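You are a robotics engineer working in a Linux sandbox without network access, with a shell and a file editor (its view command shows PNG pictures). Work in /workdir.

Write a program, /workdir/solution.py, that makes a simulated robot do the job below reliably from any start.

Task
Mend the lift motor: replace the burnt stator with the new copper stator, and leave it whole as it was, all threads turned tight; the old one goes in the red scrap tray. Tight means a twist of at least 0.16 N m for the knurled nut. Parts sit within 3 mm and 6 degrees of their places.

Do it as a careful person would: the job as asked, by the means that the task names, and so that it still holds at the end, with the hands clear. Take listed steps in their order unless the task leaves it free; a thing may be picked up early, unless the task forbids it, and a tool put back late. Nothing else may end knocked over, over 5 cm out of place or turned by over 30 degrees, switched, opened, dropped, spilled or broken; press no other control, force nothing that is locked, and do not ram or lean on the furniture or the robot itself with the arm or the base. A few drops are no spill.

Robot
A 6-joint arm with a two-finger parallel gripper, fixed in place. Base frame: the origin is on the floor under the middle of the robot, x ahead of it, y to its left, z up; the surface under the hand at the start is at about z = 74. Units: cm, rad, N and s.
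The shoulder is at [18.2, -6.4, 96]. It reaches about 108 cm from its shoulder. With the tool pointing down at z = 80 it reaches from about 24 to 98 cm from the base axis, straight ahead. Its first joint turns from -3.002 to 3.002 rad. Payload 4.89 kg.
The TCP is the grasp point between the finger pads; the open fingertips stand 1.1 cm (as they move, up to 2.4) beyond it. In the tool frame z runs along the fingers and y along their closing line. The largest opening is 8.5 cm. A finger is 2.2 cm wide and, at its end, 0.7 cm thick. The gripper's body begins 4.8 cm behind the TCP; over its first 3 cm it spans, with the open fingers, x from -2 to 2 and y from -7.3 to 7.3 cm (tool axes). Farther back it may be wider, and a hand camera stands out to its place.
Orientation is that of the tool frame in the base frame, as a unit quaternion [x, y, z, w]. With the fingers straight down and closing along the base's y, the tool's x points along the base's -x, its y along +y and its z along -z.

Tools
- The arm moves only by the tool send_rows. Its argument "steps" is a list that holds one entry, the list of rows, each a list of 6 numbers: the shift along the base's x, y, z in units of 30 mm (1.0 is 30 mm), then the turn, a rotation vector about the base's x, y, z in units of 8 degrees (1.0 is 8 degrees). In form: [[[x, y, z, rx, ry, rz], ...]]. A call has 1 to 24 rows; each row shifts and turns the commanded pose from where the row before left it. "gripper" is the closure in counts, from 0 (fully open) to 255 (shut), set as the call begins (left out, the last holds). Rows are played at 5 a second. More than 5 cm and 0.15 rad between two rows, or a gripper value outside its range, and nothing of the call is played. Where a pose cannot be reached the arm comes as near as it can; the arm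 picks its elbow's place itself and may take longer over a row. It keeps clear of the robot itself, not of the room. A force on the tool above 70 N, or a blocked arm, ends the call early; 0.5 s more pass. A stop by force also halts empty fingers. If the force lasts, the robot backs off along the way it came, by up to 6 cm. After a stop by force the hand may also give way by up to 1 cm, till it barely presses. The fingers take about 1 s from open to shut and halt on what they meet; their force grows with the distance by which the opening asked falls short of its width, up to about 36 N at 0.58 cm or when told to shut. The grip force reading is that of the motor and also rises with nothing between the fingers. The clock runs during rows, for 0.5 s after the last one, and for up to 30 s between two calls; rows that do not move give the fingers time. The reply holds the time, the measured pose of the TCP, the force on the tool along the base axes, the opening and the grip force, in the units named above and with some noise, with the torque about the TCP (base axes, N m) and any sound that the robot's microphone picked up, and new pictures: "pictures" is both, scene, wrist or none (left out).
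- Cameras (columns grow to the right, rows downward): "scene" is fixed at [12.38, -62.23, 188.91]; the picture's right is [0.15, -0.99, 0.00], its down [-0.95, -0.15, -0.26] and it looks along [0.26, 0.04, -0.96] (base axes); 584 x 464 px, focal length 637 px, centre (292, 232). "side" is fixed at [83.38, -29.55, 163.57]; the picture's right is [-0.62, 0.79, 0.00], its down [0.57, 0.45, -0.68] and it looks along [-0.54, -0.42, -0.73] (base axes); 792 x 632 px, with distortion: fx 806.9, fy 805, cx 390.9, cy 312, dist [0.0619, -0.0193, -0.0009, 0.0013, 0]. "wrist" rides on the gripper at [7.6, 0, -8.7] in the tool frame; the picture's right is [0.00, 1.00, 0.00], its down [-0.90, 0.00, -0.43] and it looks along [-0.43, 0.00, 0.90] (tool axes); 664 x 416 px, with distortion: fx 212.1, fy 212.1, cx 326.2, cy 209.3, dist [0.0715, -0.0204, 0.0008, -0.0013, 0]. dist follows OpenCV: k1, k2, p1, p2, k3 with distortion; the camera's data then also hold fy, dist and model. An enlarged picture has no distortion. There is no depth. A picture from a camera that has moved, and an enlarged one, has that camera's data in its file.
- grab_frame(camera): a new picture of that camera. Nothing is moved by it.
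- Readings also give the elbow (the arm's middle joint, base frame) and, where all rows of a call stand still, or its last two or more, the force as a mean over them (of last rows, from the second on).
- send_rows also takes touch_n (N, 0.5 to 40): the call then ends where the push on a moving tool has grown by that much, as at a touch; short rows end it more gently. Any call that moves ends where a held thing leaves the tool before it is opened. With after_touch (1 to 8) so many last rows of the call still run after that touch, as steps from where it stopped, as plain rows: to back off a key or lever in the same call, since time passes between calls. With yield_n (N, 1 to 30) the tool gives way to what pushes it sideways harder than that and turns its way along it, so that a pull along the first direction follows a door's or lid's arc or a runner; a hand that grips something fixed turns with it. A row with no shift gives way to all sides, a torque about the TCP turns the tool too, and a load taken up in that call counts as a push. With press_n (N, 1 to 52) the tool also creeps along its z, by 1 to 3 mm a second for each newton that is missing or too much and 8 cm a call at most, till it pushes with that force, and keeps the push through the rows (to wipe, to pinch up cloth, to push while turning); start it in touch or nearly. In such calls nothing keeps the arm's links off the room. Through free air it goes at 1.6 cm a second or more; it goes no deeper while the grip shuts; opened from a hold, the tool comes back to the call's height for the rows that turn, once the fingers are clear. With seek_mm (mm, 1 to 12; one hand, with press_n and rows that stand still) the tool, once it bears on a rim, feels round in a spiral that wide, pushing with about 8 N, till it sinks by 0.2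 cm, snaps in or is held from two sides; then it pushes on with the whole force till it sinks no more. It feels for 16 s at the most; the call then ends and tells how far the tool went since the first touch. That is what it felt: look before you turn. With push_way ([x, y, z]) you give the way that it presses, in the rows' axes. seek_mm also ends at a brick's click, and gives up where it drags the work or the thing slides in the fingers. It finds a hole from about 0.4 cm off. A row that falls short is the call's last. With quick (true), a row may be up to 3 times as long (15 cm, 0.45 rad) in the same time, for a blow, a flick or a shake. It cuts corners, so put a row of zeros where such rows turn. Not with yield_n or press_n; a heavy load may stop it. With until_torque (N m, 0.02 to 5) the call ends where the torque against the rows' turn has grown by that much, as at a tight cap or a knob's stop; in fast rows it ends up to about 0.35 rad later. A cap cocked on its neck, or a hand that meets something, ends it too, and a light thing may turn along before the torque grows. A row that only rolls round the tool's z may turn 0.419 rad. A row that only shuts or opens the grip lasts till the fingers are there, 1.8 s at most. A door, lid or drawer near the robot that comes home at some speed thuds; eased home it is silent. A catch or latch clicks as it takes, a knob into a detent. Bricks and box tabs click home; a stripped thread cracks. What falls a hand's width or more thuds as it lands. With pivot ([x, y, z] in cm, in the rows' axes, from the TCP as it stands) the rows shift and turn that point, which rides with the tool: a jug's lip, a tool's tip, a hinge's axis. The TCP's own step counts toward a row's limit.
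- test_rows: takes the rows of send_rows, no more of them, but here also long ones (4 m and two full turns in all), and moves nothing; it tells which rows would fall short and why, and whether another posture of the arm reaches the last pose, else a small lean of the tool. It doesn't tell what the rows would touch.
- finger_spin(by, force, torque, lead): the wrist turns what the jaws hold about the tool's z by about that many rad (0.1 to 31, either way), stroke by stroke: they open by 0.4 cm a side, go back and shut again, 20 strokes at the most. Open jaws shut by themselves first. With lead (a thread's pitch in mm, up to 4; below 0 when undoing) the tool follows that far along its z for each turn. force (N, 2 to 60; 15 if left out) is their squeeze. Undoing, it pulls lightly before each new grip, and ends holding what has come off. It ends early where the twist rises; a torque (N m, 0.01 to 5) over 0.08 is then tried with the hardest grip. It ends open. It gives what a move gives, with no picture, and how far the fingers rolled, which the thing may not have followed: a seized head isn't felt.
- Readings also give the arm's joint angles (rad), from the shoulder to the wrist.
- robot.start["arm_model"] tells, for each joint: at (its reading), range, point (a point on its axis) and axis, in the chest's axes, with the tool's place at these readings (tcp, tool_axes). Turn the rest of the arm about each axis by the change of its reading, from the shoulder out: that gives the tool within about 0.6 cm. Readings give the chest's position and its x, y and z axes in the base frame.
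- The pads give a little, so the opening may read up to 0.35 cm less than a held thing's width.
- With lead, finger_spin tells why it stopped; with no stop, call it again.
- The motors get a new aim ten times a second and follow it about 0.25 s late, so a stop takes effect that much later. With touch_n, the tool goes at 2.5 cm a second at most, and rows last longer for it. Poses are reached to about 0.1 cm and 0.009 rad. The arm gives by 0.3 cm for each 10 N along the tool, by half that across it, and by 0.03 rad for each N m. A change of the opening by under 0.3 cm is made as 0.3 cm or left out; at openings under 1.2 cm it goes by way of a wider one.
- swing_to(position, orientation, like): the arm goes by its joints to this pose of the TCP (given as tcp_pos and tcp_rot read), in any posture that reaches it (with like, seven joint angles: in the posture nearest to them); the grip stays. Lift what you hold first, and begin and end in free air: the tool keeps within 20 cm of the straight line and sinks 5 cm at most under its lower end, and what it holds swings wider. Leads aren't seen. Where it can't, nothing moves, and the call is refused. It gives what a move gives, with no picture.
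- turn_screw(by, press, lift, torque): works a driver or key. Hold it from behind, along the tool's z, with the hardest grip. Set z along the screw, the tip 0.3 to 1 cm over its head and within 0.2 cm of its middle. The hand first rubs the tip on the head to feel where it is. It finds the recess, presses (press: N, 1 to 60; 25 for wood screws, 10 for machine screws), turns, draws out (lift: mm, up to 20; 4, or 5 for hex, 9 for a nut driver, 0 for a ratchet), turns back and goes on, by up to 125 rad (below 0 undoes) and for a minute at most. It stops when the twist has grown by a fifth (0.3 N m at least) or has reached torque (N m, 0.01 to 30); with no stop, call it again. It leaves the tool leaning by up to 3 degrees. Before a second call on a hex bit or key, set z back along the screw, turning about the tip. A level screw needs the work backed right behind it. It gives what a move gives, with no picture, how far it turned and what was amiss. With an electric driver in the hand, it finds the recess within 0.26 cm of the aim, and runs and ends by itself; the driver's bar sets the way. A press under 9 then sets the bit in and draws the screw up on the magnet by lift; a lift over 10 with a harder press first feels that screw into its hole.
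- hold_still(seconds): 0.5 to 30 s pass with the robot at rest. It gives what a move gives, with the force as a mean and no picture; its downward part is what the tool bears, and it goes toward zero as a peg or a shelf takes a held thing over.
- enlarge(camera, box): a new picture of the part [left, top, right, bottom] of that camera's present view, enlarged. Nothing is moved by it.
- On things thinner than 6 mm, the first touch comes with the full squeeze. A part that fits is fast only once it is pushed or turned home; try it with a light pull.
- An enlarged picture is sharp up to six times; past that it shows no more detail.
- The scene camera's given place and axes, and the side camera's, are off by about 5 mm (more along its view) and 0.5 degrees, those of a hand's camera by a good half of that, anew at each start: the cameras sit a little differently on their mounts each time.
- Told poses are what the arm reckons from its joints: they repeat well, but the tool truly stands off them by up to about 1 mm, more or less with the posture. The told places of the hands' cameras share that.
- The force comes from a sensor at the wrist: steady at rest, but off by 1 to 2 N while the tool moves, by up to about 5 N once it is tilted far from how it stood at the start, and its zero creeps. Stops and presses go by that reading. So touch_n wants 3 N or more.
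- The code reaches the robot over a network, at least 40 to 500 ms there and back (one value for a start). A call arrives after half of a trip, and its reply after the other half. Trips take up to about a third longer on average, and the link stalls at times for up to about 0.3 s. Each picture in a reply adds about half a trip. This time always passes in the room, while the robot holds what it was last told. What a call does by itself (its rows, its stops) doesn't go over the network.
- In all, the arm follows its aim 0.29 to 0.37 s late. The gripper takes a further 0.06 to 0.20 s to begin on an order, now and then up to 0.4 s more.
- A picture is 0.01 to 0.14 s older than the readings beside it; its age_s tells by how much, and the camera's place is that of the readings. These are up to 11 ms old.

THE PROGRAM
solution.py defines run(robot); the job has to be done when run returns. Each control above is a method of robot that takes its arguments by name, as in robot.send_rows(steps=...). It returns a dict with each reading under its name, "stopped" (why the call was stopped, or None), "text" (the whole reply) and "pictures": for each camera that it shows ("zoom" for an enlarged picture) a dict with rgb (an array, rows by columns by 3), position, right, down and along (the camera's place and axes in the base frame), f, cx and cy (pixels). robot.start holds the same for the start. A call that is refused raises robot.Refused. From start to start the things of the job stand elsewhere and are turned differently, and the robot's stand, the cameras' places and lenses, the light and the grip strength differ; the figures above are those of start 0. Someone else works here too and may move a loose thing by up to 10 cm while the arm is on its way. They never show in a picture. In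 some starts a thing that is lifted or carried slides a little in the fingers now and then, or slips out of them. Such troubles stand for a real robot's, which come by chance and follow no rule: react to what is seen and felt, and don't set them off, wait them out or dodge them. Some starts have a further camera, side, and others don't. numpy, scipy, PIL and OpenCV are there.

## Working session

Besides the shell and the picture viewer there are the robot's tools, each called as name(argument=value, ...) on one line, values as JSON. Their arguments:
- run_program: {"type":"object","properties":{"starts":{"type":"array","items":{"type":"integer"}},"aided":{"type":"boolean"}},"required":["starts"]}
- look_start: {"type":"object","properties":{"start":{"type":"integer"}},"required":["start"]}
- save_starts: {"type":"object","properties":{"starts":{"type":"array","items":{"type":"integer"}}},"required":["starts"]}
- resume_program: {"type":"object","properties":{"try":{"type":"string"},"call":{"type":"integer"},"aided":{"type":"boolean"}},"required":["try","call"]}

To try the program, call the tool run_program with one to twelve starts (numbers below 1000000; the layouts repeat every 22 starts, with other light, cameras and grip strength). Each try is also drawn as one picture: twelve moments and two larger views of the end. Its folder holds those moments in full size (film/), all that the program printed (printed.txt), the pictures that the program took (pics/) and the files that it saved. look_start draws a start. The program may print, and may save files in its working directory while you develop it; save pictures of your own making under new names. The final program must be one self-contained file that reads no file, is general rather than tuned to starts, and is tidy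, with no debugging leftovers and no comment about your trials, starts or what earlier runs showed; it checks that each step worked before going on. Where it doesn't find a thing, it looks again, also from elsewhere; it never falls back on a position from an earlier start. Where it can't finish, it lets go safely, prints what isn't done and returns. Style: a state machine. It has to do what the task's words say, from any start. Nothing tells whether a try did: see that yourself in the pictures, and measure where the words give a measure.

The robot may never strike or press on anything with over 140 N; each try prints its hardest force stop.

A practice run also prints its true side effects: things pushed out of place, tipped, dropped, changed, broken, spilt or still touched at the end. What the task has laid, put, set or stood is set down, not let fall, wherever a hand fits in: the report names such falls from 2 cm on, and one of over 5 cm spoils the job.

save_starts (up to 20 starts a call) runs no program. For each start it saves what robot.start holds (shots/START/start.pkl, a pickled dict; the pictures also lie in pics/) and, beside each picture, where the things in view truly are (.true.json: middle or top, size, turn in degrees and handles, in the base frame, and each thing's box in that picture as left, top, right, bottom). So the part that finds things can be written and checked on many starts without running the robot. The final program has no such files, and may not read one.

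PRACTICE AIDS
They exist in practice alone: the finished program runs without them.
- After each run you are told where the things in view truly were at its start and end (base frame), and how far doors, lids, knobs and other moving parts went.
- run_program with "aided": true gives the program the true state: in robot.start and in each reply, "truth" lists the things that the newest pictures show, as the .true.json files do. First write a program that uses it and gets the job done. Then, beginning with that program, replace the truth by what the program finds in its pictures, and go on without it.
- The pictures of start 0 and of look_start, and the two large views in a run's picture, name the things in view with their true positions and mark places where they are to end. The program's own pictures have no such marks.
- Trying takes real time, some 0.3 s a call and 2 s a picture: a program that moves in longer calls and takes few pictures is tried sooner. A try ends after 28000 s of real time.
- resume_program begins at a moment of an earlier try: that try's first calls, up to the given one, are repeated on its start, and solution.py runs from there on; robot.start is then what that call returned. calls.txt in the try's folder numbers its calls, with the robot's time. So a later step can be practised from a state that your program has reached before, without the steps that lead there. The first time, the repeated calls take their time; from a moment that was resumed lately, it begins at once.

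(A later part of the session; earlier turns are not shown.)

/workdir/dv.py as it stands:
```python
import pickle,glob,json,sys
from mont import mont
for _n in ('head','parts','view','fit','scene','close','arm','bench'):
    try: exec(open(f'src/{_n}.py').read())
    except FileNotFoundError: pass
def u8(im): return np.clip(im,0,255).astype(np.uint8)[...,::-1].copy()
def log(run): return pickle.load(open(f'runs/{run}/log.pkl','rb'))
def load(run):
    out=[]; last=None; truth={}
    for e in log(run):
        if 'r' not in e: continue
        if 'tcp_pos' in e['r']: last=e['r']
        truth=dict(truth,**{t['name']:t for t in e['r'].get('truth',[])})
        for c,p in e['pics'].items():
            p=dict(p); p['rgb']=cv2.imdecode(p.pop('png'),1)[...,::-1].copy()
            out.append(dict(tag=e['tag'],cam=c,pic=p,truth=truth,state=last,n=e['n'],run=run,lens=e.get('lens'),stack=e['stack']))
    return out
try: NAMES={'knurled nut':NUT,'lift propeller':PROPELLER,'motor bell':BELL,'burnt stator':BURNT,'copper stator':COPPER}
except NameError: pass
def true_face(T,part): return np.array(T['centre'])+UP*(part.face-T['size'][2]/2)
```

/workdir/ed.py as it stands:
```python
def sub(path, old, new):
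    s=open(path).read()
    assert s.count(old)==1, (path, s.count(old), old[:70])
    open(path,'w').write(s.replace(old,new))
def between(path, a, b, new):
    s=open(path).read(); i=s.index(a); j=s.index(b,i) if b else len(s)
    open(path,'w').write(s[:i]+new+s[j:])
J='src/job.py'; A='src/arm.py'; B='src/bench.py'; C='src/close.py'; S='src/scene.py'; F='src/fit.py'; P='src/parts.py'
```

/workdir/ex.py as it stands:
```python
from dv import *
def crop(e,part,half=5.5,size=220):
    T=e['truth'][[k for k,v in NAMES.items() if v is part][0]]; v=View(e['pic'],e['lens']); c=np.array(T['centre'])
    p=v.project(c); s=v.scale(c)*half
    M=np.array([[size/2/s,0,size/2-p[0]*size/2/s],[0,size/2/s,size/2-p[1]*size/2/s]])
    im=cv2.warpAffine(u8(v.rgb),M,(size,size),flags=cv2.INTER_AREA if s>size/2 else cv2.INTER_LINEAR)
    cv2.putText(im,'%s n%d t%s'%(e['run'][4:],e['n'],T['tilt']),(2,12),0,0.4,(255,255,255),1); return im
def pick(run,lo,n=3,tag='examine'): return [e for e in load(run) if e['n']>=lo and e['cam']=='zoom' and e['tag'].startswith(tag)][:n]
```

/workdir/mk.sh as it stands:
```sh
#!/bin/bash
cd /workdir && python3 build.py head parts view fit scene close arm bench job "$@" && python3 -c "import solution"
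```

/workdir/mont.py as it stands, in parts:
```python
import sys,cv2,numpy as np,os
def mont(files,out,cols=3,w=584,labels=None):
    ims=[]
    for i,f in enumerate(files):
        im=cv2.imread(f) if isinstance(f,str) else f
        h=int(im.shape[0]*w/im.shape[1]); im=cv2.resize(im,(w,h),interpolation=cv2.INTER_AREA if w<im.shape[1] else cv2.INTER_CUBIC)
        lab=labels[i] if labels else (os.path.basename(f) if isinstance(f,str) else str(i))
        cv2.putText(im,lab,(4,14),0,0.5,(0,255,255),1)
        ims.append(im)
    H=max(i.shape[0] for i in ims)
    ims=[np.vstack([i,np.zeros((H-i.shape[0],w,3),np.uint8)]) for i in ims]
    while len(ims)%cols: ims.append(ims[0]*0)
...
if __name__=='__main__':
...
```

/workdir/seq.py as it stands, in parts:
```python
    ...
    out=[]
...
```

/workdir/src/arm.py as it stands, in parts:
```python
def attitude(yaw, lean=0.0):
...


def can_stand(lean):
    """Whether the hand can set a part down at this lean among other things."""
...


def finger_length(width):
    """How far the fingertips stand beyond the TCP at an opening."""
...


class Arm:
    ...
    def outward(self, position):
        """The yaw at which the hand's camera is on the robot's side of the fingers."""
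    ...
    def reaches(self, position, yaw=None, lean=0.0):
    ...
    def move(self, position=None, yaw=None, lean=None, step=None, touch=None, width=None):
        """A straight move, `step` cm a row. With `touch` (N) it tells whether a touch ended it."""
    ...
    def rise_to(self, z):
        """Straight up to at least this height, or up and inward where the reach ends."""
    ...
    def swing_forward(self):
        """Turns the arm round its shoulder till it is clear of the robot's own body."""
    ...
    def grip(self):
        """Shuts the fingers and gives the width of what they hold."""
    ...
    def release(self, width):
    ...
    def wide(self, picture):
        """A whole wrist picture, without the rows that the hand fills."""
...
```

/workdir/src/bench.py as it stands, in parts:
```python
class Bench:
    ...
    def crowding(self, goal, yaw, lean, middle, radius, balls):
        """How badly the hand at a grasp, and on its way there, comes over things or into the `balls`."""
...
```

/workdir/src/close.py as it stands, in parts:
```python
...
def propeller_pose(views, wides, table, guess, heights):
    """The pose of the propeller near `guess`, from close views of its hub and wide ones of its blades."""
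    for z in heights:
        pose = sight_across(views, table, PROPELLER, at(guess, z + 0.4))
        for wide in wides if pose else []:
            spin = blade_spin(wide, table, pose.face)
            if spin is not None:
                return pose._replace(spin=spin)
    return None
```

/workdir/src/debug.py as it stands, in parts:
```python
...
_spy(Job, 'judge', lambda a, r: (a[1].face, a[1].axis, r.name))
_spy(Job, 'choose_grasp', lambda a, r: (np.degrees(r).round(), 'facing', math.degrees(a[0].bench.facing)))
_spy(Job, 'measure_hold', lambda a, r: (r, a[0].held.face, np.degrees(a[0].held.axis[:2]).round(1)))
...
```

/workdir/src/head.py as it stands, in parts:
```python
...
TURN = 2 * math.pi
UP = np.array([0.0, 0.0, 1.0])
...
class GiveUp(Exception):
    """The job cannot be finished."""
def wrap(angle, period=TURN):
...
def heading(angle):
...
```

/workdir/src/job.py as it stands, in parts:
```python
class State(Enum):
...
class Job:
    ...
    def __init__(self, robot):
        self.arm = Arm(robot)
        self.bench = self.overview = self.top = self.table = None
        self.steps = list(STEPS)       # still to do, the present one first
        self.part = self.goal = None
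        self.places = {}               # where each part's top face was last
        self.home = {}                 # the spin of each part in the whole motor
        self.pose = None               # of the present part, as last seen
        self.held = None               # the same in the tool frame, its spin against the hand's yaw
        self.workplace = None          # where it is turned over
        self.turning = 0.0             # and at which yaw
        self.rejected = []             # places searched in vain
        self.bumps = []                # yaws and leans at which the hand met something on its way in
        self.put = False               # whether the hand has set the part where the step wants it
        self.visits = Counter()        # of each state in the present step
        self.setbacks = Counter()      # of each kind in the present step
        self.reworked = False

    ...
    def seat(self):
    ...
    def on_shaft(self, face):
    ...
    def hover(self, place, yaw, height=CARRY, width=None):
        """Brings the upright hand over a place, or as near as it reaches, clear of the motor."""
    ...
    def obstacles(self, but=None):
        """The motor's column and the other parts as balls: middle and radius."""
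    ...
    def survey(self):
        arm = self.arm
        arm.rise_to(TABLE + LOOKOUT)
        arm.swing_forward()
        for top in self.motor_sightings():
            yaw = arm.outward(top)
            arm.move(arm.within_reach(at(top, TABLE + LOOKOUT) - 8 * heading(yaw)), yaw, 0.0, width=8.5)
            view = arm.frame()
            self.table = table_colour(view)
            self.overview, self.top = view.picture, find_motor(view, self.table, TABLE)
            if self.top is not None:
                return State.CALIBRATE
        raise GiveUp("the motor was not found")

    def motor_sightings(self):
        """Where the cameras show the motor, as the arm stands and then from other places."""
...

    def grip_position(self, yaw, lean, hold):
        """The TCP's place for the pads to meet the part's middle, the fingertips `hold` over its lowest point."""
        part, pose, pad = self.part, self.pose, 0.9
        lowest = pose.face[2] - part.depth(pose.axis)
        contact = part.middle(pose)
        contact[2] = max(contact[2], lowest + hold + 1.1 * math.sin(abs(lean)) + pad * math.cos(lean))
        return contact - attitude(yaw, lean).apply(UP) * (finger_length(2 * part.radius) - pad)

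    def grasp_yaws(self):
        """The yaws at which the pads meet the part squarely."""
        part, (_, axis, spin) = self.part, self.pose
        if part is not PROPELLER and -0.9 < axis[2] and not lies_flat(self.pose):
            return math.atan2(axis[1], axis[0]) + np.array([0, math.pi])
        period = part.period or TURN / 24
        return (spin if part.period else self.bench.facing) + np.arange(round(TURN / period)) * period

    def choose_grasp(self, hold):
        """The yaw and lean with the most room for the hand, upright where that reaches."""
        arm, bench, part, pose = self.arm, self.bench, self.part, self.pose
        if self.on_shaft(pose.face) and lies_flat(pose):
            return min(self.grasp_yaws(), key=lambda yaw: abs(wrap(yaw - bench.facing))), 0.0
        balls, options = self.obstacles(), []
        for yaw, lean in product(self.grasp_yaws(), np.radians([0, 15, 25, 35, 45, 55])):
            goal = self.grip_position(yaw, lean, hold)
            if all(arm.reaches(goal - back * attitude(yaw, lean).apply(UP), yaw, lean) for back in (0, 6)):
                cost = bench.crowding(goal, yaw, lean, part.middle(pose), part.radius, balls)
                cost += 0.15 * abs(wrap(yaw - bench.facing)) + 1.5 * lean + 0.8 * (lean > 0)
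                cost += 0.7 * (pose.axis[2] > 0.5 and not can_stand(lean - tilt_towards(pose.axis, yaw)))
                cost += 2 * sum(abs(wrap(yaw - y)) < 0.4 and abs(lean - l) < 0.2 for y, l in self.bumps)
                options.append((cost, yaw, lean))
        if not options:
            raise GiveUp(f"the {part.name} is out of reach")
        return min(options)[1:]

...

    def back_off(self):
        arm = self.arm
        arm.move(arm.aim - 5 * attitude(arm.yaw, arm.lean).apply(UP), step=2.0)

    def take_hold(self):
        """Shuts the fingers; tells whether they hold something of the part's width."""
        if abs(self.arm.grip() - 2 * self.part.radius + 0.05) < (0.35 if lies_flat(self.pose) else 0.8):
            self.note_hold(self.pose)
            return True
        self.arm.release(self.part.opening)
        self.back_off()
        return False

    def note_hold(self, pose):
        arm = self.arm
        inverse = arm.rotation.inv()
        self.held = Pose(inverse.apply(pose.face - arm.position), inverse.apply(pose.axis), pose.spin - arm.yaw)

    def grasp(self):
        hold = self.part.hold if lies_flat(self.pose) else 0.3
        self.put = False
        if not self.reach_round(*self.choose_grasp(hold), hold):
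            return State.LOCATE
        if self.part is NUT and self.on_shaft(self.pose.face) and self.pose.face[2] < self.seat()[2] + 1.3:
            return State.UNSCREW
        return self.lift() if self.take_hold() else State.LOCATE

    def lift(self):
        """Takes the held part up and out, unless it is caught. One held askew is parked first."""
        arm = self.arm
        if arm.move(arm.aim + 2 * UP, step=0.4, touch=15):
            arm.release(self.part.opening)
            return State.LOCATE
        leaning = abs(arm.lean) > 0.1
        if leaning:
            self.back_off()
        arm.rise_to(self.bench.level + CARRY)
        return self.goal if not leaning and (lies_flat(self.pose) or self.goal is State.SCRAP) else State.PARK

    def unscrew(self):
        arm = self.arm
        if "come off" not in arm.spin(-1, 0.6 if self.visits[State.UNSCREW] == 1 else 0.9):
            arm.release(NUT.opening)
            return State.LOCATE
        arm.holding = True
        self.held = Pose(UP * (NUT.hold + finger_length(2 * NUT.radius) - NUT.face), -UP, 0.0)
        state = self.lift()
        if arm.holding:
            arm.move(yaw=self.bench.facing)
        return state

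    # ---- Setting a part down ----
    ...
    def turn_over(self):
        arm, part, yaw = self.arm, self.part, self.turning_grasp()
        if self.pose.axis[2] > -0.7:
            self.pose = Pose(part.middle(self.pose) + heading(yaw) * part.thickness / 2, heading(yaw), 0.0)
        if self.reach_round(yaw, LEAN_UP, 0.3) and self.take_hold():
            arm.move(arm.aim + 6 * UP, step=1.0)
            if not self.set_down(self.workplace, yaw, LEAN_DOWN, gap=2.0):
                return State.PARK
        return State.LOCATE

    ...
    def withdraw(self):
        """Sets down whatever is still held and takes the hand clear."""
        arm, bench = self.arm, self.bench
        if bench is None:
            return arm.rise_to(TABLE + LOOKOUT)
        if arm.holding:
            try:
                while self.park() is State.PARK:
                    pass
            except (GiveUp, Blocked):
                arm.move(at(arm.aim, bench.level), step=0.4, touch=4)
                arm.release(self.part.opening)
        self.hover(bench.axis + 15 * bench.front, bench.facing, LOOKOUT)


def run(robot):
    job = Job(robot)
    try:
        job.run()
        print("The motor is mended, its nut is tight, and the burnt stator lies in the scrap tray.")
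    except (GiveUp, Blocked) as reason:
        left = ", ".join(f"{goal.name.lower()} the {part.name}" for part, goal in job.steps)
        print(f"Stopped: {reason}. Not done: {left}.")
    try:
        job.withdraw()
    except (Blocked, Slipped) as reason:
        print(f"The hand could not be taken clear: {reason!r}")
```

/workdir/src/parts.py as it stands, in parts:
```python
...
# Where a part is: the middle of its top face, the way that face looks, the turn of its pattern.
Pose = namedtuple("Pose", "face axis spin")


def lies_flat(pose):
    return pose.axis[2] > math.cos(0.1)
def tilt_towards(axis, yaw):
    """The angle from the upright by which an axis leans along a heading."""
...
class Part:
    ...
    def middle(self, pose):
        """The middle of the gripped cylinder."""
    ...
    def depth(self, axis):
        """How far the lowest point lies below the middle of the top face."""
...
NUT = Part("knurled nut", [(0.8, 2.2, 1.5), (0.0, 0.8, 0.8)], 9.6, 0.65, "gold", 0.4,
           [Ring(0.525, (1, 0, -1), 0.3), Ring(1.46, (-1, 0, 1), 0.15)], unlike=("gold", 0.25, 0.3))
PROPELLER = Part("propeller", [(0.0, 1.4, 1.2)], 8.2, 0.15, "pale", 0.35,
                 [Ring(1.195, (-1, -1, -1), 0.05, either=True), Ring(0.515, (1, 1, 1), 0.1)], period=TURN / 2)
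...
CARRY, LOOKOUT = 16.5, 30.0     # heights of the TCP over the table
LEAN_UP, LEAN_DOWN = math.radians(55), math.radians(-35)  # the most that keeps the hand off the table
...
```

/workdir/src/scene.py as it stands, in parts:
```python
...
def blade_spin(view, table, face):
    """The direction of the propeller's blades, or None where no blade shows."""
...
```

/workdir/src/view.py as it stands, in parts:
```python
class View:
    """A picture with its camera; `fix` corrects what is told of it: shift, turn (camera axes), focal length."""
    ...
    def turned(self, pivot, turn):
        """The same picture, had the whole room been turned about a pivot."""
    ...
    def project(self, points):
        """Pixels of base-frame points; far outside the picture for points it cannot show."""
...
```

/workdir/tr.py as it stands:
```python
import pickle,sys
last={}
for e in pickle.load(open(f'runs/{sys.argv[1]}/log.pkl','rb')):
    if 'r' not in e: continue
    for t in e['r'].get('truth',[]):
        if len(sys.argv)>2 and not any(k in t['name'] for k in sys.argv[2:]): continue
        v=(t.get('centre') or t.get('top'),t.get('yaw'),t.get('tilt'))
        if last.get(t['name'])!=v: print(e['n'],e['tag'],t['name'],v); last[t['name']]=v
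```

View /workdir/m.png

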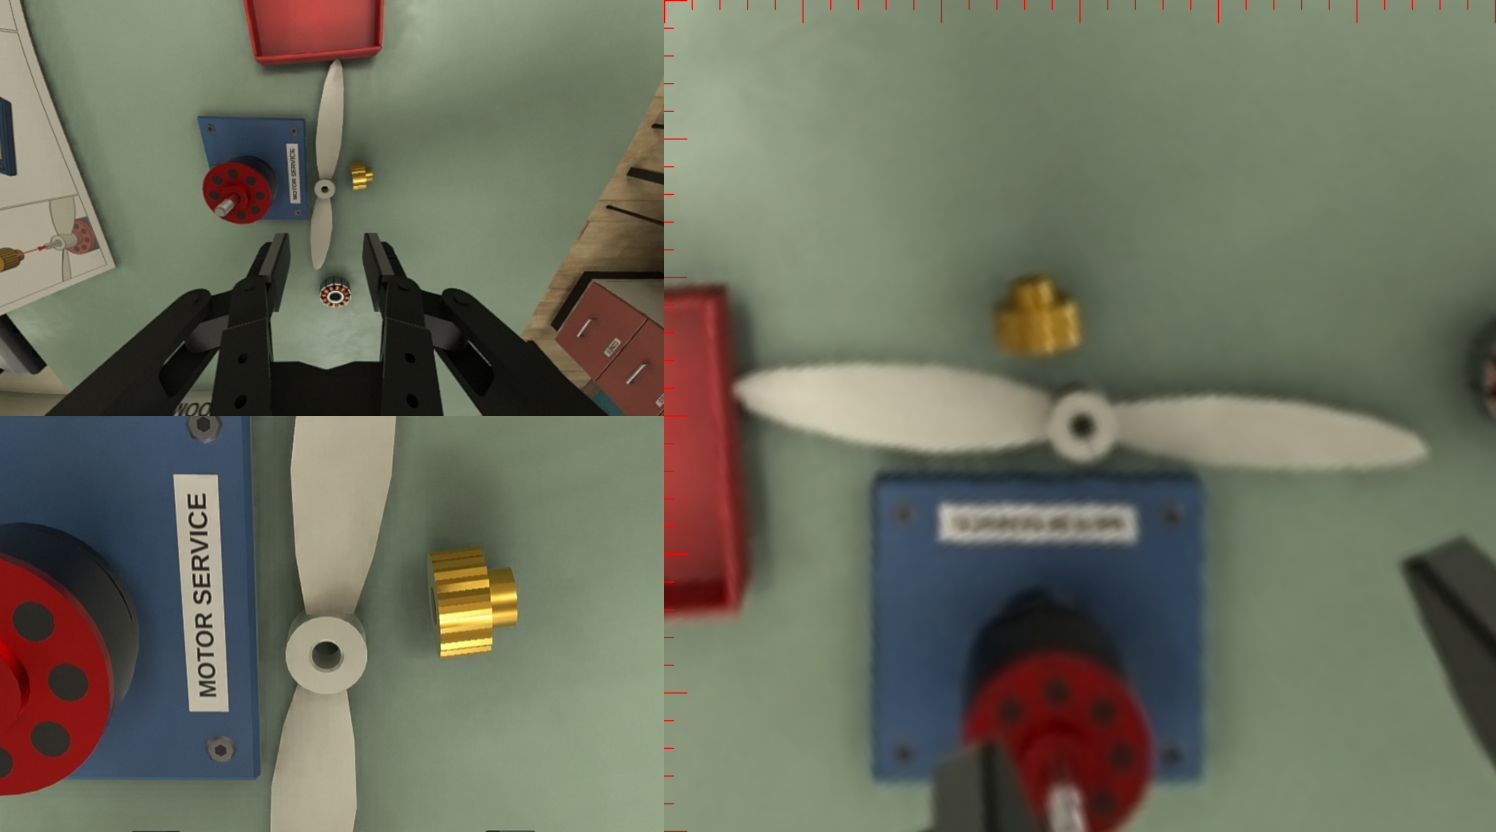

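```bash
cd /workdir && cp -r src src_v3 && python3 - <<'E'
from ed import *
sub(P,'''Pose = namedtuple("Pose", "face axis spin")
''','''Pose = namedtuple("Pose", "face axis spin")
# How the hand takes a part: the fingertips `hold` over its underside, `offset` from the hub along a blade.
Grasp = namedtuple("Grasp", "yaw lean hold offset", defaults=(0.0,))
''')
between(J,'    def grip_position(self, yaw, lean, hold):','    def grasp_yaws(self):','''    def grip_point(self, offset):
        """The part's middle, or the point of a blade `offset` from it."""
        return self.part.middle(self.pose) + offset * np.cross(heading(self.pose.spin + TURN / 4), self.pose.axis)

    def grip_position(self, grasp):
        """The TCP's place at which the pads meet the part."""
        part, (yaw, lean, hold, offset), pad = self.part, grasp, 0.9
        contact = self.grip_point(offset)
        underside = contact[2] + self.pose.axis[2] * part.thickness / 2 - part.depth(self.pose.axis)
        contact[2] = max(contact[2], underside + hold + 1.1 * math.sin(abs(lean)) + pad * math.cos(lean))
        return contact - attitude(yaw, lean).apply(UP) * (finger_length(2 * part.radius) - pad)

''')
between(J,'    def choose_grasp(self, hold):','    def back_off(self):','''    def choose_grasp(self):
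        """The grasp with the most room for the hand; upright and central, where that will do."""
        arm, bench, part, pose = self.arm, self.bench, self.part, self.pose
        hold = part.hold if lies_flat(pose) else 0.3
        if self.on_shaft(pose.face) and lies_flat(pose):
            return Grasp(min(self.grasp_yaws(), key=lambda yaw: abs(wrap(yaw - bench.facing))), 0.0, hold)
        balls, options = self.obstacles(), []
        offsets = (0.0, -8.0, 8.0) if part is PROPELLER else (0.0,)
        for yaw, lean, offset in product(self.grasp_yaws(), np.radians([0, 15, 25, 35, 45, 55]), offsets):
            grasp = Grasp(yaw, lean, hold, offset)
            goal = self.grip_position(grasp)
            if all(arm.reaches(goal - back * attitude(yaw, lean).apply(UP), yaw, lean) for back in (0, 6)):
                cost = bench.crowding(goal, yaw, lean, self.grip_point(offset), part.radius, balls)
                cost += 0.15 * abs(wrap(yaw - bench.facing)) + 1.5 * lean + 0.8 * (lean > 0) + 1.3 * (offset != 0)
                cost += 0.7 * (pose.axis[2] > 0.5 and not can_stand(lean - tilt_towards(pose.axis, yaw)))
                cost += sum((1.5 * (abs(wrap(yaw - bump.yaw, math.pi)) < 0.4) + 1.5 * (abs(lean - bump.lean) < 0.2))
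                            * (offset == bump.offset) for bump in self.bumps)
                options.append((cost, grasp))
        if not options:
            raise GiveUp(f"the {part.name} is out of reach")
        return min(options)[1]

    def reach_round(self, grasp):
        """Brings the open fingers round the part; tells whether they got there."""
        arm, part = self.arm, self.part
        goal, way = self.grip_position(grasp), attitude(grasp.yaw, grasp.lean).apply(UP)
        self.hover(goal - 6 * way, grasp.yaw, width=part.opening)
        arm.move(goal - 6 * way, lean=grasp.lean)
        if arm.move(goal, step=1.0, touch=8):
            if np.linalg.norm(arm.position - goal) > 0.5:
                self.bumps.append(grasp)
                self.back_off()
                return False
            arm.move(arm.aim - way * (finger_length(2 * part.radius) - finger_length(part.opening) + 0.1))
        return True

''')
between(J,'    def take_hold(self):','    def note_hold(self, pose):','''    def take_hold(self, grasp):
        """Takes the part in the fingers; tells whether they hold something of its width."""
        if not self.reach_round(grasp):
            return False
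        tolerance = 0.35 if lies_flat(self.pose) and grasp.offset == 0 else 0.8
        if abs(self.arm.grip() - 2 * self.part.radius + 0.05) < tolerance:
            self.note_hold(self.pose)
            self.bumps = []
            return True
        self.arm.release(self.part.opening)
        self.back_off()
        return False

''')
between(J,'    def grasp(self):','    def unscrew(self):','''    def grasp(self):
        grasp, pose, self.put = self.choose_grasp(), self.pose, False
        if self.part is NUT and self.on_shaft(pose.face) and pose.face[2] < self.seat()[2] + 1.3:
            return State.UNSCREW if self.reach_round(grasp) else State.LOCATE
        if not (self.take_hold(grasp) and self.lift()):
            return State.LOCATE
        # One that is held askew is parked and taken anew.
        square = grasp.lean == 0 and grasp.offset == 0 and (lies_flat(pose) or self.goal is State.SCRAP)
        return self.goal if square else State.PARK

    def lift(self):
        """Takes the held part up and out; lets go of it if it is caught."""
        arm = self.arm
        if arm.move(arm.aim + 2 * UP, step=0.4, touch=15):
            arm.release(self.part.opening)
            return False
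        if abs(arm.lean) > 0.1:
            self.back_off()
        arm.rise_to(self.bench.level + CARRY)
        return True

''')
sub(J,'''        state = self.lift()
        if arm.holding:
            arm.move(yaw=self.bench.facing)
        return state
''','''        if not self.lift():
            return State.LOCATE
        arm.move(yaw=self.bench.facing)
        return self.goal
''')
sub(J,"if self.reach_round(yaw, LEAN_UP, 0.3) and self.take_hold():","if self.take_hold(Grasp(yaw, LEAN_UP, 0.3)):")
sub(J,"# yaws and leans at which the hand met something on its way in","# grasps at which the hand met something on its way in")
sub(J,"Not done: {left}.","Not done, or not checked: {left}.")
sub(C,'''            spin = blade_spin(wide, table, pose.face)
''','''            spin = blade_spin(wide.turned(pose.face, Rot.align_vectors([UP], [pose.axis])[0]), table, pose.face)
''')
sub('src/debug.py',"(np.degrees(r).round(), 'facing'","(np.degrees(r[:2]).round(), r.offset, 'facing'")
E
python3 mkfault.py '{"0":[["prop","park",0,2,16.5,0,0]],"1":[["prop","park",0,4,16.5,0,0]],"3":[["prop","mount",1,5.5,14,10,0]],"4":[["prop","park",0,14,14,-75,0]],"6":[["prop","mount",2,3,16.5,20,90]],"7":[["prop","mount",0,7,12,0,0]],"8":[["prop","park",0,1,16.5,0,0]],"9":[["prop","mount",0,-4,16.5,0,0]],"10":[["prop","mount",6,0.5,16.5,0,0]],"11":[["nut","mount",0,0,15.5,0,0]],"13":[["nut","park",0,0,16.5,0,0]],"16":[["prop","mount",0,9,12,15,90]]}' && ./mk.sh debug fault && echo ok
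```

```text
ok
```

View /workdir/runs/019_start10/film.png

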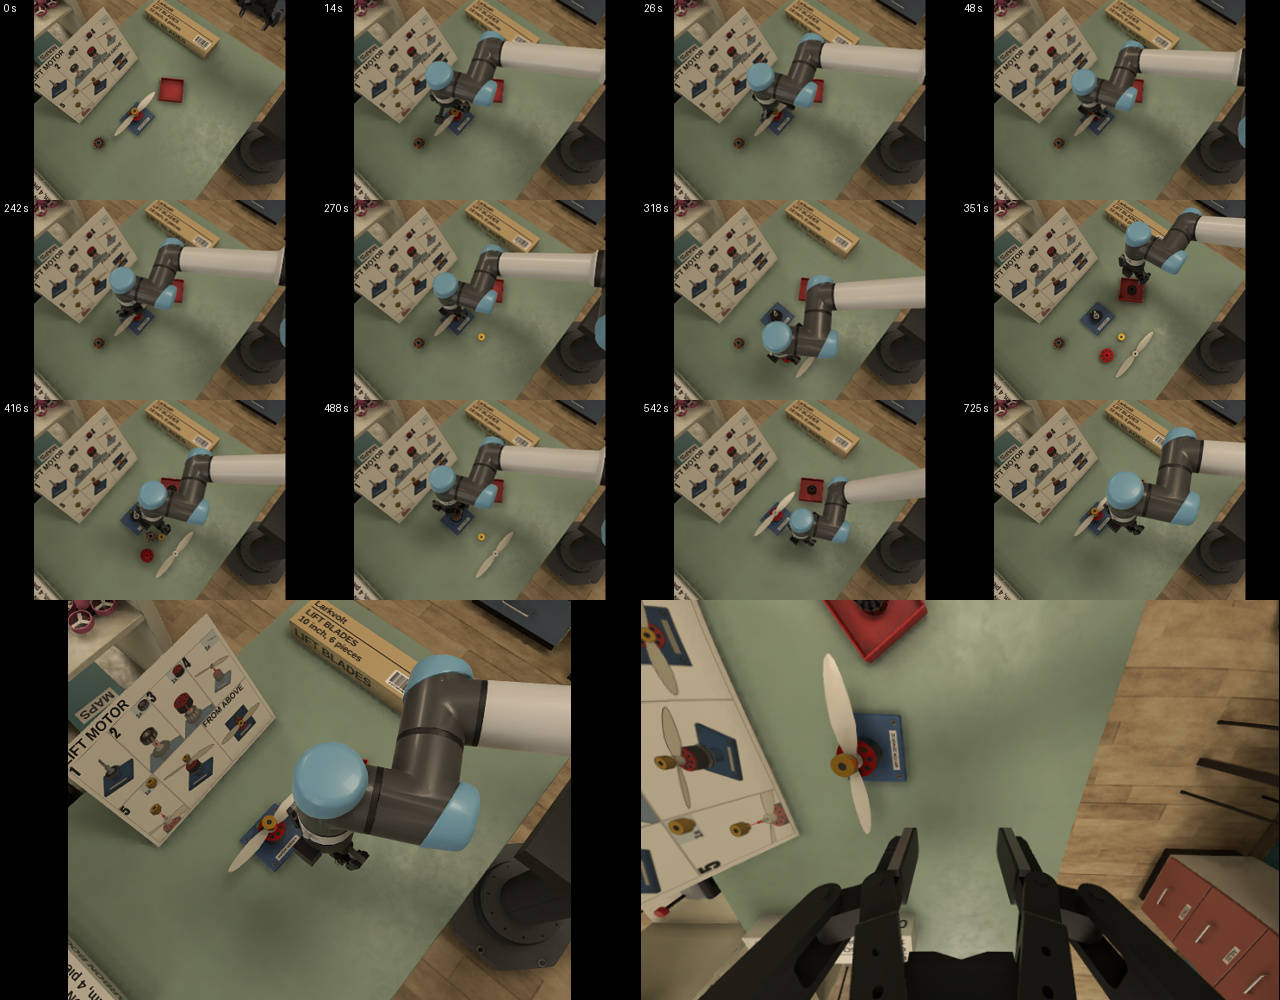

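```bash
cd /workdir && python3 - <<'E'
from ed import *
sub(J,'''        self.bench = self.overview = self.top = self.table = None
''','''        self.bench = self.overview = self.top = self.table = None
        self.rest = None               # where the hand began, and ends
''')
sub(J,'''        arm.swing_forward()
        for top in self.motor_sightings():''','''        arm.swing_forward()
        self.rest = arm.aim if self.rest is None else self.rest
        for top in self.motor_sightings():''')
sub(J,'''        self.hover(bench.axis + 15 * bench.front, bench.facing, LOOKOUT)
''','''        arm.rise_to(bench.level + LOOKOUT)
        self.hover(self.rest, arm.outward(self.rest), LOOKOUT)
''')
E
./mk.sh debug fault && echo ok
```

```text
ok
```

run_program(starts=[0,1,3,4,6,7,8,9,10,11,13,16], aided=true)

```text
start 0: the program ran to its end; ended at 1026 s after 504 calls; force stops 0; side effects: none; picture: runs/020_start0/film.png
truly, at the start (base frame, cm): copper stator middle [50.1, -62.9, 75.0], turned -164.0 degrees; motor bell middle [43.0, -70.5, 80.5], turned 180.0 degrees; lift propeller middle [43.0, -70.5, 82.9], turned 180.0 degrees; knurled nut middle [43.0, -70.5, 84.7], turned 180.0 degrees; red scrap tray top [19.4, -65.4, 74.4], turned 157.0 degrees; blade carton middle [-7.0, -85.5, 77.0], turned 90.0 degrees
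truly, at the end (base frame, cm): copper stator middle [50.1, -62.9, 75.0], turned -165.0 degrees; motor bell middle [43.0, -70.5, 80.5], turned 180.0 degrees; lift propeller middle [43.1, -59.3, 75.3], turned 173.0 degrees; knurled nut middle [42.3, -56.3, 75.1], turned 177.0 degrees; red scrap tray top [19.4, -65.4, 74.4], turned 157.0 degrees; blade carton middle [-7.0, -85.5, 77.0], turned 90.0 degrees; scrap tray middle [19.4, -65.4, 75.2], turned 157.0 degrees
The propeller slipped out of the fingers.
Stopped: EXAMINE keeps failing. Not done, or not checked: park the propeller, park the bell, scrap the burnt stator, mount the copper stator, mount the bell, mount the propeller, mount the knurled nut.

start 1: the program ran to its end; ended at 1237 s after 658 calls; force stops 0; side effects: none; picture: runs/020_start1/film.png
truly, at the start (base frame, cm): copper stator middle [60.9, -58.9, 75.0], turned -165.0 degrees; motor bell middle [48.0, -65.5, 80.5], turned 180.0 degrees; lift propeller middle [48.0, -65.5, 82.9], turned 180.0 degrees; knurled nut middle [48.0, -65.5, 84.7], turned 180.0 degrees; red scrap tray top [27.9, -59.7, 74.4], turned -164.0 degrees
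truly, at the end (base frame, cm): motor bell middle [48.0, -65.5, 80.5], turned -180.0 degrees; lift propeller middle [47.1, -57.4, 75.3], turned 159.0 degrees; knurled nut middle [48.2, -51.6, 75.1], turned -179.0 degrees; burnt stator middle [27.9, -59.5, 75.4], turned 153.0 degrees; red scrap tray top [27.9, -59.7, 74.4], turned -164.0 degrees; scrap tray middle [27.9, -59.7, 75.2], turned -164.0 degrees; blade carton middle [-2.0, -80.5, 77.0], turned 90.0 degrees
The propeller slipped out of the fingers.
Stopped: EXAMINE keeps failing. Not done, or not checked: mount the propeller, mount the knurled nut.

start 3: the program ran to its end; ended at 1322 s after 671 calls; force stops 0; side effects: none; picture: runs/020_start3/film.png
truly, at the start (base frame, cm): copper stator middle [51.9, -63.6, 75.0], turned -51.0 degrees; motor bell middle [38.0, -65.5, 80.5], turned 180.0 degrees; lift propeller middle [38.0, -65.5, 82.9], turned 180.0 degrees; knurled nut middle [38.0, -65.5, 84.7], turned 180.0 degrees; red scrap tray top [20.0, -58.8, 74.4], turned -165.0 degrees; scrap tray middle [20.0, -58.8, 75.2], turned -165.0 degrees
truly, at the end (base frame, cm): motor bell middle [38.0, -65.5, 80.5], turned -180.0 degrees; lift propeller middle [39.3, -53.2, 75.3], turned 150.0 degrees; knurled nut middle [34.7, -48.2, 75.3], turned 141.0 degrees; burnt stator middle [20.0, -58.6, 75.4], turned 147.0 degrees; red scrap tray top [20.0, -58.8, 74.4], turned -165.0 degrees; scrap tray middle [20.0, -58.8, 75.2], turned -165.0 degrees
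The bell slipped out of the fingers.
The propeller slipped out of the fingers.
Stopped: EXAMINE keeps failing. Not done, or not checked: mount the propeller, mount the knurled nut.

start 4: the program ran to its end; ended at 809 s after 264 calls; force stops 0; side effects: none; picture: runs/020_start4/film.png
truly, at the start (base frame, cm): copper stator middle [61.0, -56.2, 75.0], turned 172.0 degrees; motor bell middle [43.0, -65.5, 80.5], turned 180.0 degrees; lift propeller middle [43.0, -65.5, 82.9], turned 180.0 degrees; knurled nut middle [43.0, -65.5, 84.7], turned 180.0 degrees; red scrap tray top [26.6, -59.0, 74.4], turned -175.0 degrees; scrap tray middle [26.6, -59.0, 75.2], turned -175.0 degrees
truly, at the end (base frame, cm): copper stator middle [43.0, -65.5, 79.6], turned -180.0 degrees; motor bell middle [43.0, -65.5, 80.5], turned 180.0 degrees; lift propeller middle [43.1, -65.5, 82.9], turned 2.0 degrees; knurled nut middle [43.0, -65.5, 84.7], turned -56.0 degrees; burnt stator middle [26.6, -59.2, 75.4], turned 141.0 degrees; red scrap tray top [26.6, -59.1, 74.4], turned -176.0 degrees; scrap tray middle [26.6, -59.1, 75.2], turned -176.0 degrees
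The propeller slipped out of the fingers.
The motor is mended, its nut is tight, and the burnt stator lies in the scrap tray.

start 6: the program ran to its end; ended at 1059 s after 554 calls; force stops 1, the hardest at 70 N; side effects: none; picture: runs/020_start6/film.png
truly, at the start (base frame, cm): copper stator middle [69.8, -60.6, 75.0], turned -93.0 degrees; motor bell middle [48.0, -65.5, 80.5], turned 180.0 degrees; lift propeller middle [48.0, -65.5, 82.9], turned 180.0 degrees; knurled nut middle [48.0, -65.5, 84.7], turned 180.0 degrees; red scrap tray top [25.3, -60.7, 74.4], turned -179.0 degrees; scrap tray middle [25.3, -60.7, 75.2], turned -179.0 degrees
truly, at the end (base frame, cm): motor bell middle [48.0, -65.5, 80.5], turned 180.0 degrees; lift propeller middle [49.5, -58.3, 75.3], turned 162.0 degrees; knurled nut middle [47.5, -51.6, 75.1], turned 170.0 degrees; burnt stator middle [25.1, -60.6, 75.4], turned 135.0 degrees; red scrap tray top [25.3, -60.7, 74.4], turned -179.0 degrees; scrap tray middle [25.3, -60.7, 75.2], turned -179.0 degrees
The copper stator slipped out of the fingers.
The propeller slipped out of the fingers.
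The arm was held up: stopped in row 15: the force on the tool passed its limit at 70 N (the readings are from after the stop); the commanded pose is now the measured one
Stopped: EXAMINE keeps failing. Not done, or not checked: park the propeller, mount the bell, mount the propeller, mount the knurled nut.

start 7: the program ran to its end; ended at 1070 s after 582 calls; force stops 0; side effects: none; picture: runs/020_start7/film.png
truly, at the start (base frame, cm): copper stator middle [57.7, -69.3, 75.0], turned -81.0 degrees; motor bell middle [48.0, -65.5, 80.5], turned 180.0 degrees; lift propeller middle [48.0, -65.5, 82.9], turned 180.0 degrees; knurled nut middle [48.0, -65.5, 84.7], turned 180.0 degrees; red scrap tray top [35.4, -69.6, 74.4], turned 177.0 degrees; blade carton middle [-2.0, -80.5, 77.0], turned 90.0 degrees
truly, at the end (base frame, cm): motor bell middle [48.0, -65.5, 80.5], turned 180.0 degrees; lift propeller middle [48.2, -58.5, 75.3], turned 168.0 degrees; knurled nut middle [47.6, -51.4, 75.1], turned 167.0 degrees; burnt stator middle [35.4, -69.5, 75.4], turned -141.0 degrees; red scrap tray top [35.4, -69.6, 74.4], turned 177.0 degrees; blade carton middle [-2.0, -80.5, 77.0], turned 90.0 degrees; scrap tray middle [35.4, -69.6, 75.2], turned 177.0 degrees
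The propeller slipped out of the fingers.
Stopped: EXAMINE keeps failing. Not done, or not checked: mount the propeller, mount the knurled nut.

start 8: the program ran to its end; ended at 710 s after 223 calls; force stops 0; side effects: none; picture: runs/020_start8/film.png
truly, at the start (base frame, cm): copper stator middle [60.9, -54.4, 75.0], turned 121.0 degrees; motor bell middle [48.0, -65.5, 80.5], turned 180.0 degrees; lift propeller middle [48.0, -65.5, 82.9], turned 180.0 degrees; knurled nut middle [48.0, -65.5, 84.7], turned 180.0 degrees; red scrap tray top [36.2, -57.4, 74.4], turned -143.0 degrees; scrap tray middle [36.2, -57.4, 75.2], turned -143.0 degrees
truly, at the end (base frame, cm): copper stator middle [48.0, -65.5, 79.6], turned 120.0 degrees; motor bell middle [48.0, -65.5, 80.5], turned -180.0 degrees; lift propeller middle [48.0, -65.5, 82.9], turned 2.0 degrees; knurled nut middle [48.0, -65.5, 84.7], turned 165.0 degrees; burnt stator middle [36.5, -57.7, 75.4], turned 171.0 degrees; red scrap tray top [36.2, -57.4, 74.4], turned -143.0 degrees; scrap tray middle [36.2, -57.4, 75.2], turned -143.0 degrees
The propeller slipped out of the fingers.
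The motor is mended, its nut is tight, and the burnt stator lies in the scrap tray.

start 9: the program ran to its end; ended at 1205 s after 410 calls; force stops 0; side effects: none; picture: runs/020_start9/film.png
truly, at the start (base frame, cm): copper stator middle [47.9, -80.7, 75.0], turned 7.0 degrees; motor bell middle [38.0, -70.5, 80.5], turned 180.0 degrees; lift propeller middle [38.0, -70.5, 82.9], turned 180.0 degrees; knurled nut middle [38.0, -70.5, 84.7], turned 180.0 degrees; red scrap tray top [18.6, -72.4, 74.4], turned -155.0 degrees
truly, at the end (base frame, cm): copper stator middle [38.0, -70.5, 79.6], turned 60.0 degrees; motor bell middle [38.1, -70.5, 80.5], turned -180.0 degrees; lift propeller middle [38.1, -70.5, 82.9], turned 0.0 degrees; knurled nut middle [38.0, -70.5, 84.7], turned 141.0 degrees; burnt stator middle [18.6, -72.4, 75.4], turned 159.0 degrees; red scrap tray top [18.6, -72.4, 74.4], turned -155.0 degrees
The propeller slipped out of the fingers.
The motor is mended, its nut is tight, and the burnt stator lies in the scrap tray.

start 10: the program ran to its end; ended at 1156 s after 562 calls; force stops 0; side effects: none; picture: runs/020_start10/film.png
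truly, at the start (base frame, cm): copper stator middle [67.2, -70.5, 75.0], turned -148.0 degrees; motor bell middle [48.0, -65.5, 80.5], turned 180.0 degrees; lift propeller middle [48.0, -65.5, 82.9], turned 180.0 degrees; knurled nut middle [48.0, -65.5, 84.7], turned 180.0 degrees; red scrap tray top [27.4, -62.4, 74.4], turned -146.0 degrees; blade carton middle [-2.0, -80.5, 77.0], turned 90.0 degrees
truly, at the end (base frame, cm): motor bell middle [48.0, -65.5, 80.5], turned -180.0 degrees; lift propeller middle [53.0, -55.8, 75.3], turned 161.0 degrees; knurled nut middle [47.5, -51.5, 75.1], turned 166.0 degrees; burnt stator middle [27.3, -62.4, 75.4], turned 171.0 degrees; red scrap tray top [27.4, -62.4, 74.4], turned -146.0 degrees; blade carton middle [-2.0, -80.5, 77.0], turned 90.0 degrees; scrap tray middle [27.4, -62.4, 75.2], turned -146.0 degrees
The copper stator slipped out of the fingers.
The propeller slipped out of the fingers.
Stopped: EXAMINE keeps failing. Not done, or not checked: mount the propeller, mount the knurled nut.
The hand could not be taken clear: Blocked('out of reach')

start 11: the program ran to its end; ended at 751 s after 219 calls; force stops 0; side effects: none; picture: runs/020_start11/film.png
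truly, at the start (base frame, cm): copper stator middle [34.2, -70.4, 75.0], turned -35.0 degrees; motor bell middle [43.0, -70.5, 80.5], turned 180.0 degrees; lift propeller middle [43.0, -70.5, 82.9], turned 180.0 degrees; knurled nut middle [43.0, -70.5, 84.7], turned 180.0 degrees; red scrap tray top [21.0, -76.7, 74.4], turned 157.0 degrees
truly, at the end (base frame, cm): copper stator middle [43.0, -70.5, 79.6], turned -30.0 degrees; motor bell middle [43.1, -70.5, 80.5], turned -180.0 degrees; lift propeller middle [43.1, -70.5, 82.9], turned 180.0 degrees; knurled nut middle [43.0, -70.5, 84.7], turned -119.0 degrees; burnt stator middle [21.2, -76.7, 75.4], turned -159.0 degrees; red scrap tray top [21.0, -76.7, 74.4], turned 157.0 degrees; scrap tray middle [21.0, -76.7, 75.2], turned 157.0 degrees
The knurled nut slipped out of the fingers.
The motor is mended, its nut is tight, and the burnt stator lies in the scrap tray.

start 13: the program ran to its end; ended at 929 s after 243 calls; force stops 0; side effects: none; picture: runs/020_start13/film.png
truly, at the start (base frame, cm): copper stator middle [58.4, -77.8, 75.0], turned 116.0 degrees; motor bell middle [38.0, -80.5, 80.5], turned 180.0 degrees; lift propeller middle [38.0, -80.5, 82.9], turned 180.0 degrees; knurled nut middle [38.0, -80.5, 84.7], turned 180.0 degrees; red scrap tray top [16.9, -72.9, 74.4], turned -144.0 degrees; scrap tray middle [16.9, -72.9, 75.2], turned -144.0 degrees
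truly, at the end (base frame, cm): copper stator middle [38.0, -80.5, 79.6], turned 120.0 degrees; motor bell middle [38.0, -80.5, 80.5], turned 179.0 degrees; lift propeller middle [38.0, -80.6, 82.9], turned -179.0 degrees; knurled nut middle [38.0, -80.5, 84.7], turned -9.0 degrees; burnt stator middle [17.1, -72.6, 75.4], turned 171.0 degrees; red scrap tray top [16.9, -72.9, 74.4], turned -144.0 degrees; scrap tray middle [16.9, -72.9, 75.2], turned -144.0 degrees
The knurled nut slipped out of the fingers.
The burnt stator slipped out of the fingers.
The motor is mended, its nut is tight, and the burnt stator lies in the scrap tray.

start 16: the program ran to its end; ended at 1324 s after 545 calls; force stops 0; side effects: none; picture: runs/020_start16/film.png
truly, at the start (base frame, cm): copper stator middle [66.1, -60.7, 75.0], turned -40.0 degrees; motor bell middle [53.0, -65.5, 80.5], turned 180.0 degrees; lift propeller middle [53.0, -65.5, 82.9], turned 180.0 degrees; knurled nut middle [53.0, -65.5, 84.7], turned 180.0 degrees; red scrap tray top [27.9, -65.9, 74.4], turned 159.0 degrees
truly, at the end (base frame, cm): motor bell middle [53.0, -65.5, 80.5], turned -180.0 degrees; lift propeller middle [54.2, -57.8, 75.3], turned 164.0 degrees; knurled nut middle [52.7, -51.5, 75.1], turned 166.0 degrees; burnt stator middle [28.1, -66.1, 75.4], turned -153.0 degrees; red scrap tray top [27.9, -65.9, 74.4], turned 159.0 degrees
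The propeller slipped out of the fingers.
Stopped: EXAMINE keeps failing. Not done, or not checked: mount the propeller, mount the knurled nut.
```

```bash
cd /workdir && python3 seq.py 020 | cut -c1-200; for s in 0 1 3 6 7 10 16; do python3 tr.py 020_start$s prop | tail -1; done; python3 - <<'E'
from dv import *
from ex import crop
ims=[]
for s in (0,1,3,6,7,10,16):
    L=load(f'020_start{s}')
    T=[e for e in L][-1]['truth']
    # last true pose of the propeller
    for e in log(f'020_start{s}'):
        for t in e.get('r',{}).get('truth',[]):
            if t['name']=='lift propeller': P=t
    es=[e for e in L if e['cam']=='zoom' and e['tag'].startswith('examine prop')]
    good=[]
    for i in range(0,len(es)-2,3):
        tri=es[i:i+3]
        d=np.mean([np.linalg.norm(View(e['pic'],e['lens']).project(P['centre'])-[332,208]) for e in tri]); good.append((d,i))
    i=min(good)[1]; print(s,[e['n'] for e in es[i:i+3]],P)
    for e in es[i:i+3]:
        e['truth']=dict(e['truth'],**{'lift propeller':P}); ims.append(crop(e,PROPELLER,6,240))
ims+= [np.zeros_like(ims[0])]*(24-len(ims))
cv2.imwrite('m.png',np.vstack([np.hstack(ims[r*6:r*6+6]) for r in range(4)]))
E
```

```text
0 sv cal | L G U P L | L G <FAULT> L E S L E S L E S L E S L E S L E S L E S L E S L E S L E S L E S L E S L E S L E S L E S L E S L E S L E S L E S L E S L
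1 sv cal | L G U P L | L G <FAULT> L E S L | L G P L | L G X L | S L G M L | L G M L | L G L G L E G L E S L E S L E S L E S L E S L E S L E S L E S L E S L E S L E S L E S L E S L E S L E S L E S L E
3 sv cal | L G U P L | L G P L | L G P L | L G X L | S L G M L | L G <slip> L G M L | L G <FAULT> L E S L E G L | L | L G L G L G L G L G L G L G L G L E G L E S L E S L E S L E S L E S L E S L E S L 
4 sv cal | L G U P L | L G <FAULT> L E S L E S L E G L E G P L | L G P L | L G X L | S L G M L | L G M L | L G M L | L G M T L | I
6 sv cal | L G U P L | L G P L | L G P L | L G X L | S L G <slip> L G M L | L G M L | L G <FAULT> L E S L G L G L E G L E G L E S L E S L E S L E S L E S L E S L E S L E S L E S L E S L L E S L E S L 
7 sv cal | L G U P L | L G P L | L G P L | L G X L | S L G M L | L G M L | L G <FAULT> L E G L E G L E G L E S L E S L E S L E S L E S L E S L E S L E S L E S L E S L E S L E S L E S L E S L E S L E S
8 sv cal | L G U P L | L G <FAULT> L E S L E G P L | L G P L | L G X L | S L G M L | L G M L | L G M L | L G M T L | I
9 sv cal | L G U P L | L G P L | L G P L | L G X L | S L G P L G M L | L G M L | L G L E S L G <FAULT> L E S L | L | L G L G L G L G L G L G L G L G L G L G L G L G L G P L G M L | L G M T L | I
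10 sv cal | L G U P L | L G P L | L G P L | L G X L | S L G <slip> L G P L G M L | L G M P L G M <seek> L G M L | L G <FAULT> L E S L G L E S L E S L E S L E S L E S L E S L E S L E S L E S L E S L E 
11 sv cal | L G U P L | L G P L | L G P L | L G X L | S L G M L | L G M L | L G M L | L G <FAULT> L G U P L | L | L G M T L | I
13 sv cal | L G U <FAULT> L G U P L | L G P L | L G P L | L G <slip> L G X L | S L G P L G M L | L G M L G M L | L G M L | L G M T L | I
16 sv cal | L G U P L | L G P L | L G P L | L G X L | S L G M L | L G M <seek> L | L G <FAULT> L G L E G L E G L E G L G L E G L E G L E G L E G L E S L E G L E G L E S L E S L E S L E S L E S L E S L
64 grasp propeller lift propeller ([43.1, -59.3, 75.3], 173.0, 74)
193 grasp propeller lift propeller ([47.1, -57.4, 75.3], 159.0, 74)
310 grasp propeller lift propeller ([39.3, -53.2, 75.3], 150.0, 74)
236 grasp propeller lift propeller ([49.5, -58.3, 75.3], 162.0, 74)
211 grasp propeller lift propeller ([48.2, -58.5, 75.3], 168.0, 106)
242 grasp propeller lift propeller ([53.0, -55.8, 75.3], 161.0, 74)
311 grasp propeller lift propeller ([54.2, -57.8, 75.3], 164.0, 74)
0 [102, 105, 108] {'name': 'lift propeller', 'centre': [43.1, -59.3, 75.3], 'size': [25.2, 2.9, 1.4], 'yaw': 173.0, 'tilt': 74, 'foot_top_z': [73.6, 77.1]}
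1 [200, 203, 206] {'name': 'lift propeller', 'centre': [47.1, -57.4, 75.3], 'size': [25.2, 2.9, 1.4], 'yaw': 159.0, 'tilt': 74, 'foot_top_z': [73.6, 77.1]}
3 [317, 320, 323] {'name': 'lift propeller', 'centre': [39.3, -53.2, 75.3], 'size': [25.2, 2.9, 1.4], 'yaw': 150.0, 'tilt': 74, 'foot_top_z': [73.6, 77.1]}
6 [224, 227, 230] {'name': 'lift propeller', 'centre': [49.5, -58.3, 75.3], 'size': [25.2, 2.9, 1.4], 'yaw': 162.0, 'tilt': 74, 'foot_top_z': [73.6, 77.1]}
7 [160, 163, 166] {'name': 'lift propeller', 'centre': [48.2, -58.5, 75.3], 'size': [25.2, 2.9, 1.4], 'yaw': 168.0, 'tilt': 106, 'foot_top_z': [73.3, 77.4]}
10 [250, 253, 256] {'name': 'lift propeller', 'centre': [53.0, -55.8, 75.3], 'size': [25.2, 2.9, 1.4], 'yaw': 161.0, 'tilt': 74, 'foot_top_z': [73.6, 77.1]}
16 [453, 456, 459] {'name': 'lift propeller', 'centre': [54.2, -57.8, 75.3], 'size': [25.2, 2.9, 1.4], 'yaw': 164.0, 'tilt': 74, 'foot_top_z': [73.6, 77.1]}
```

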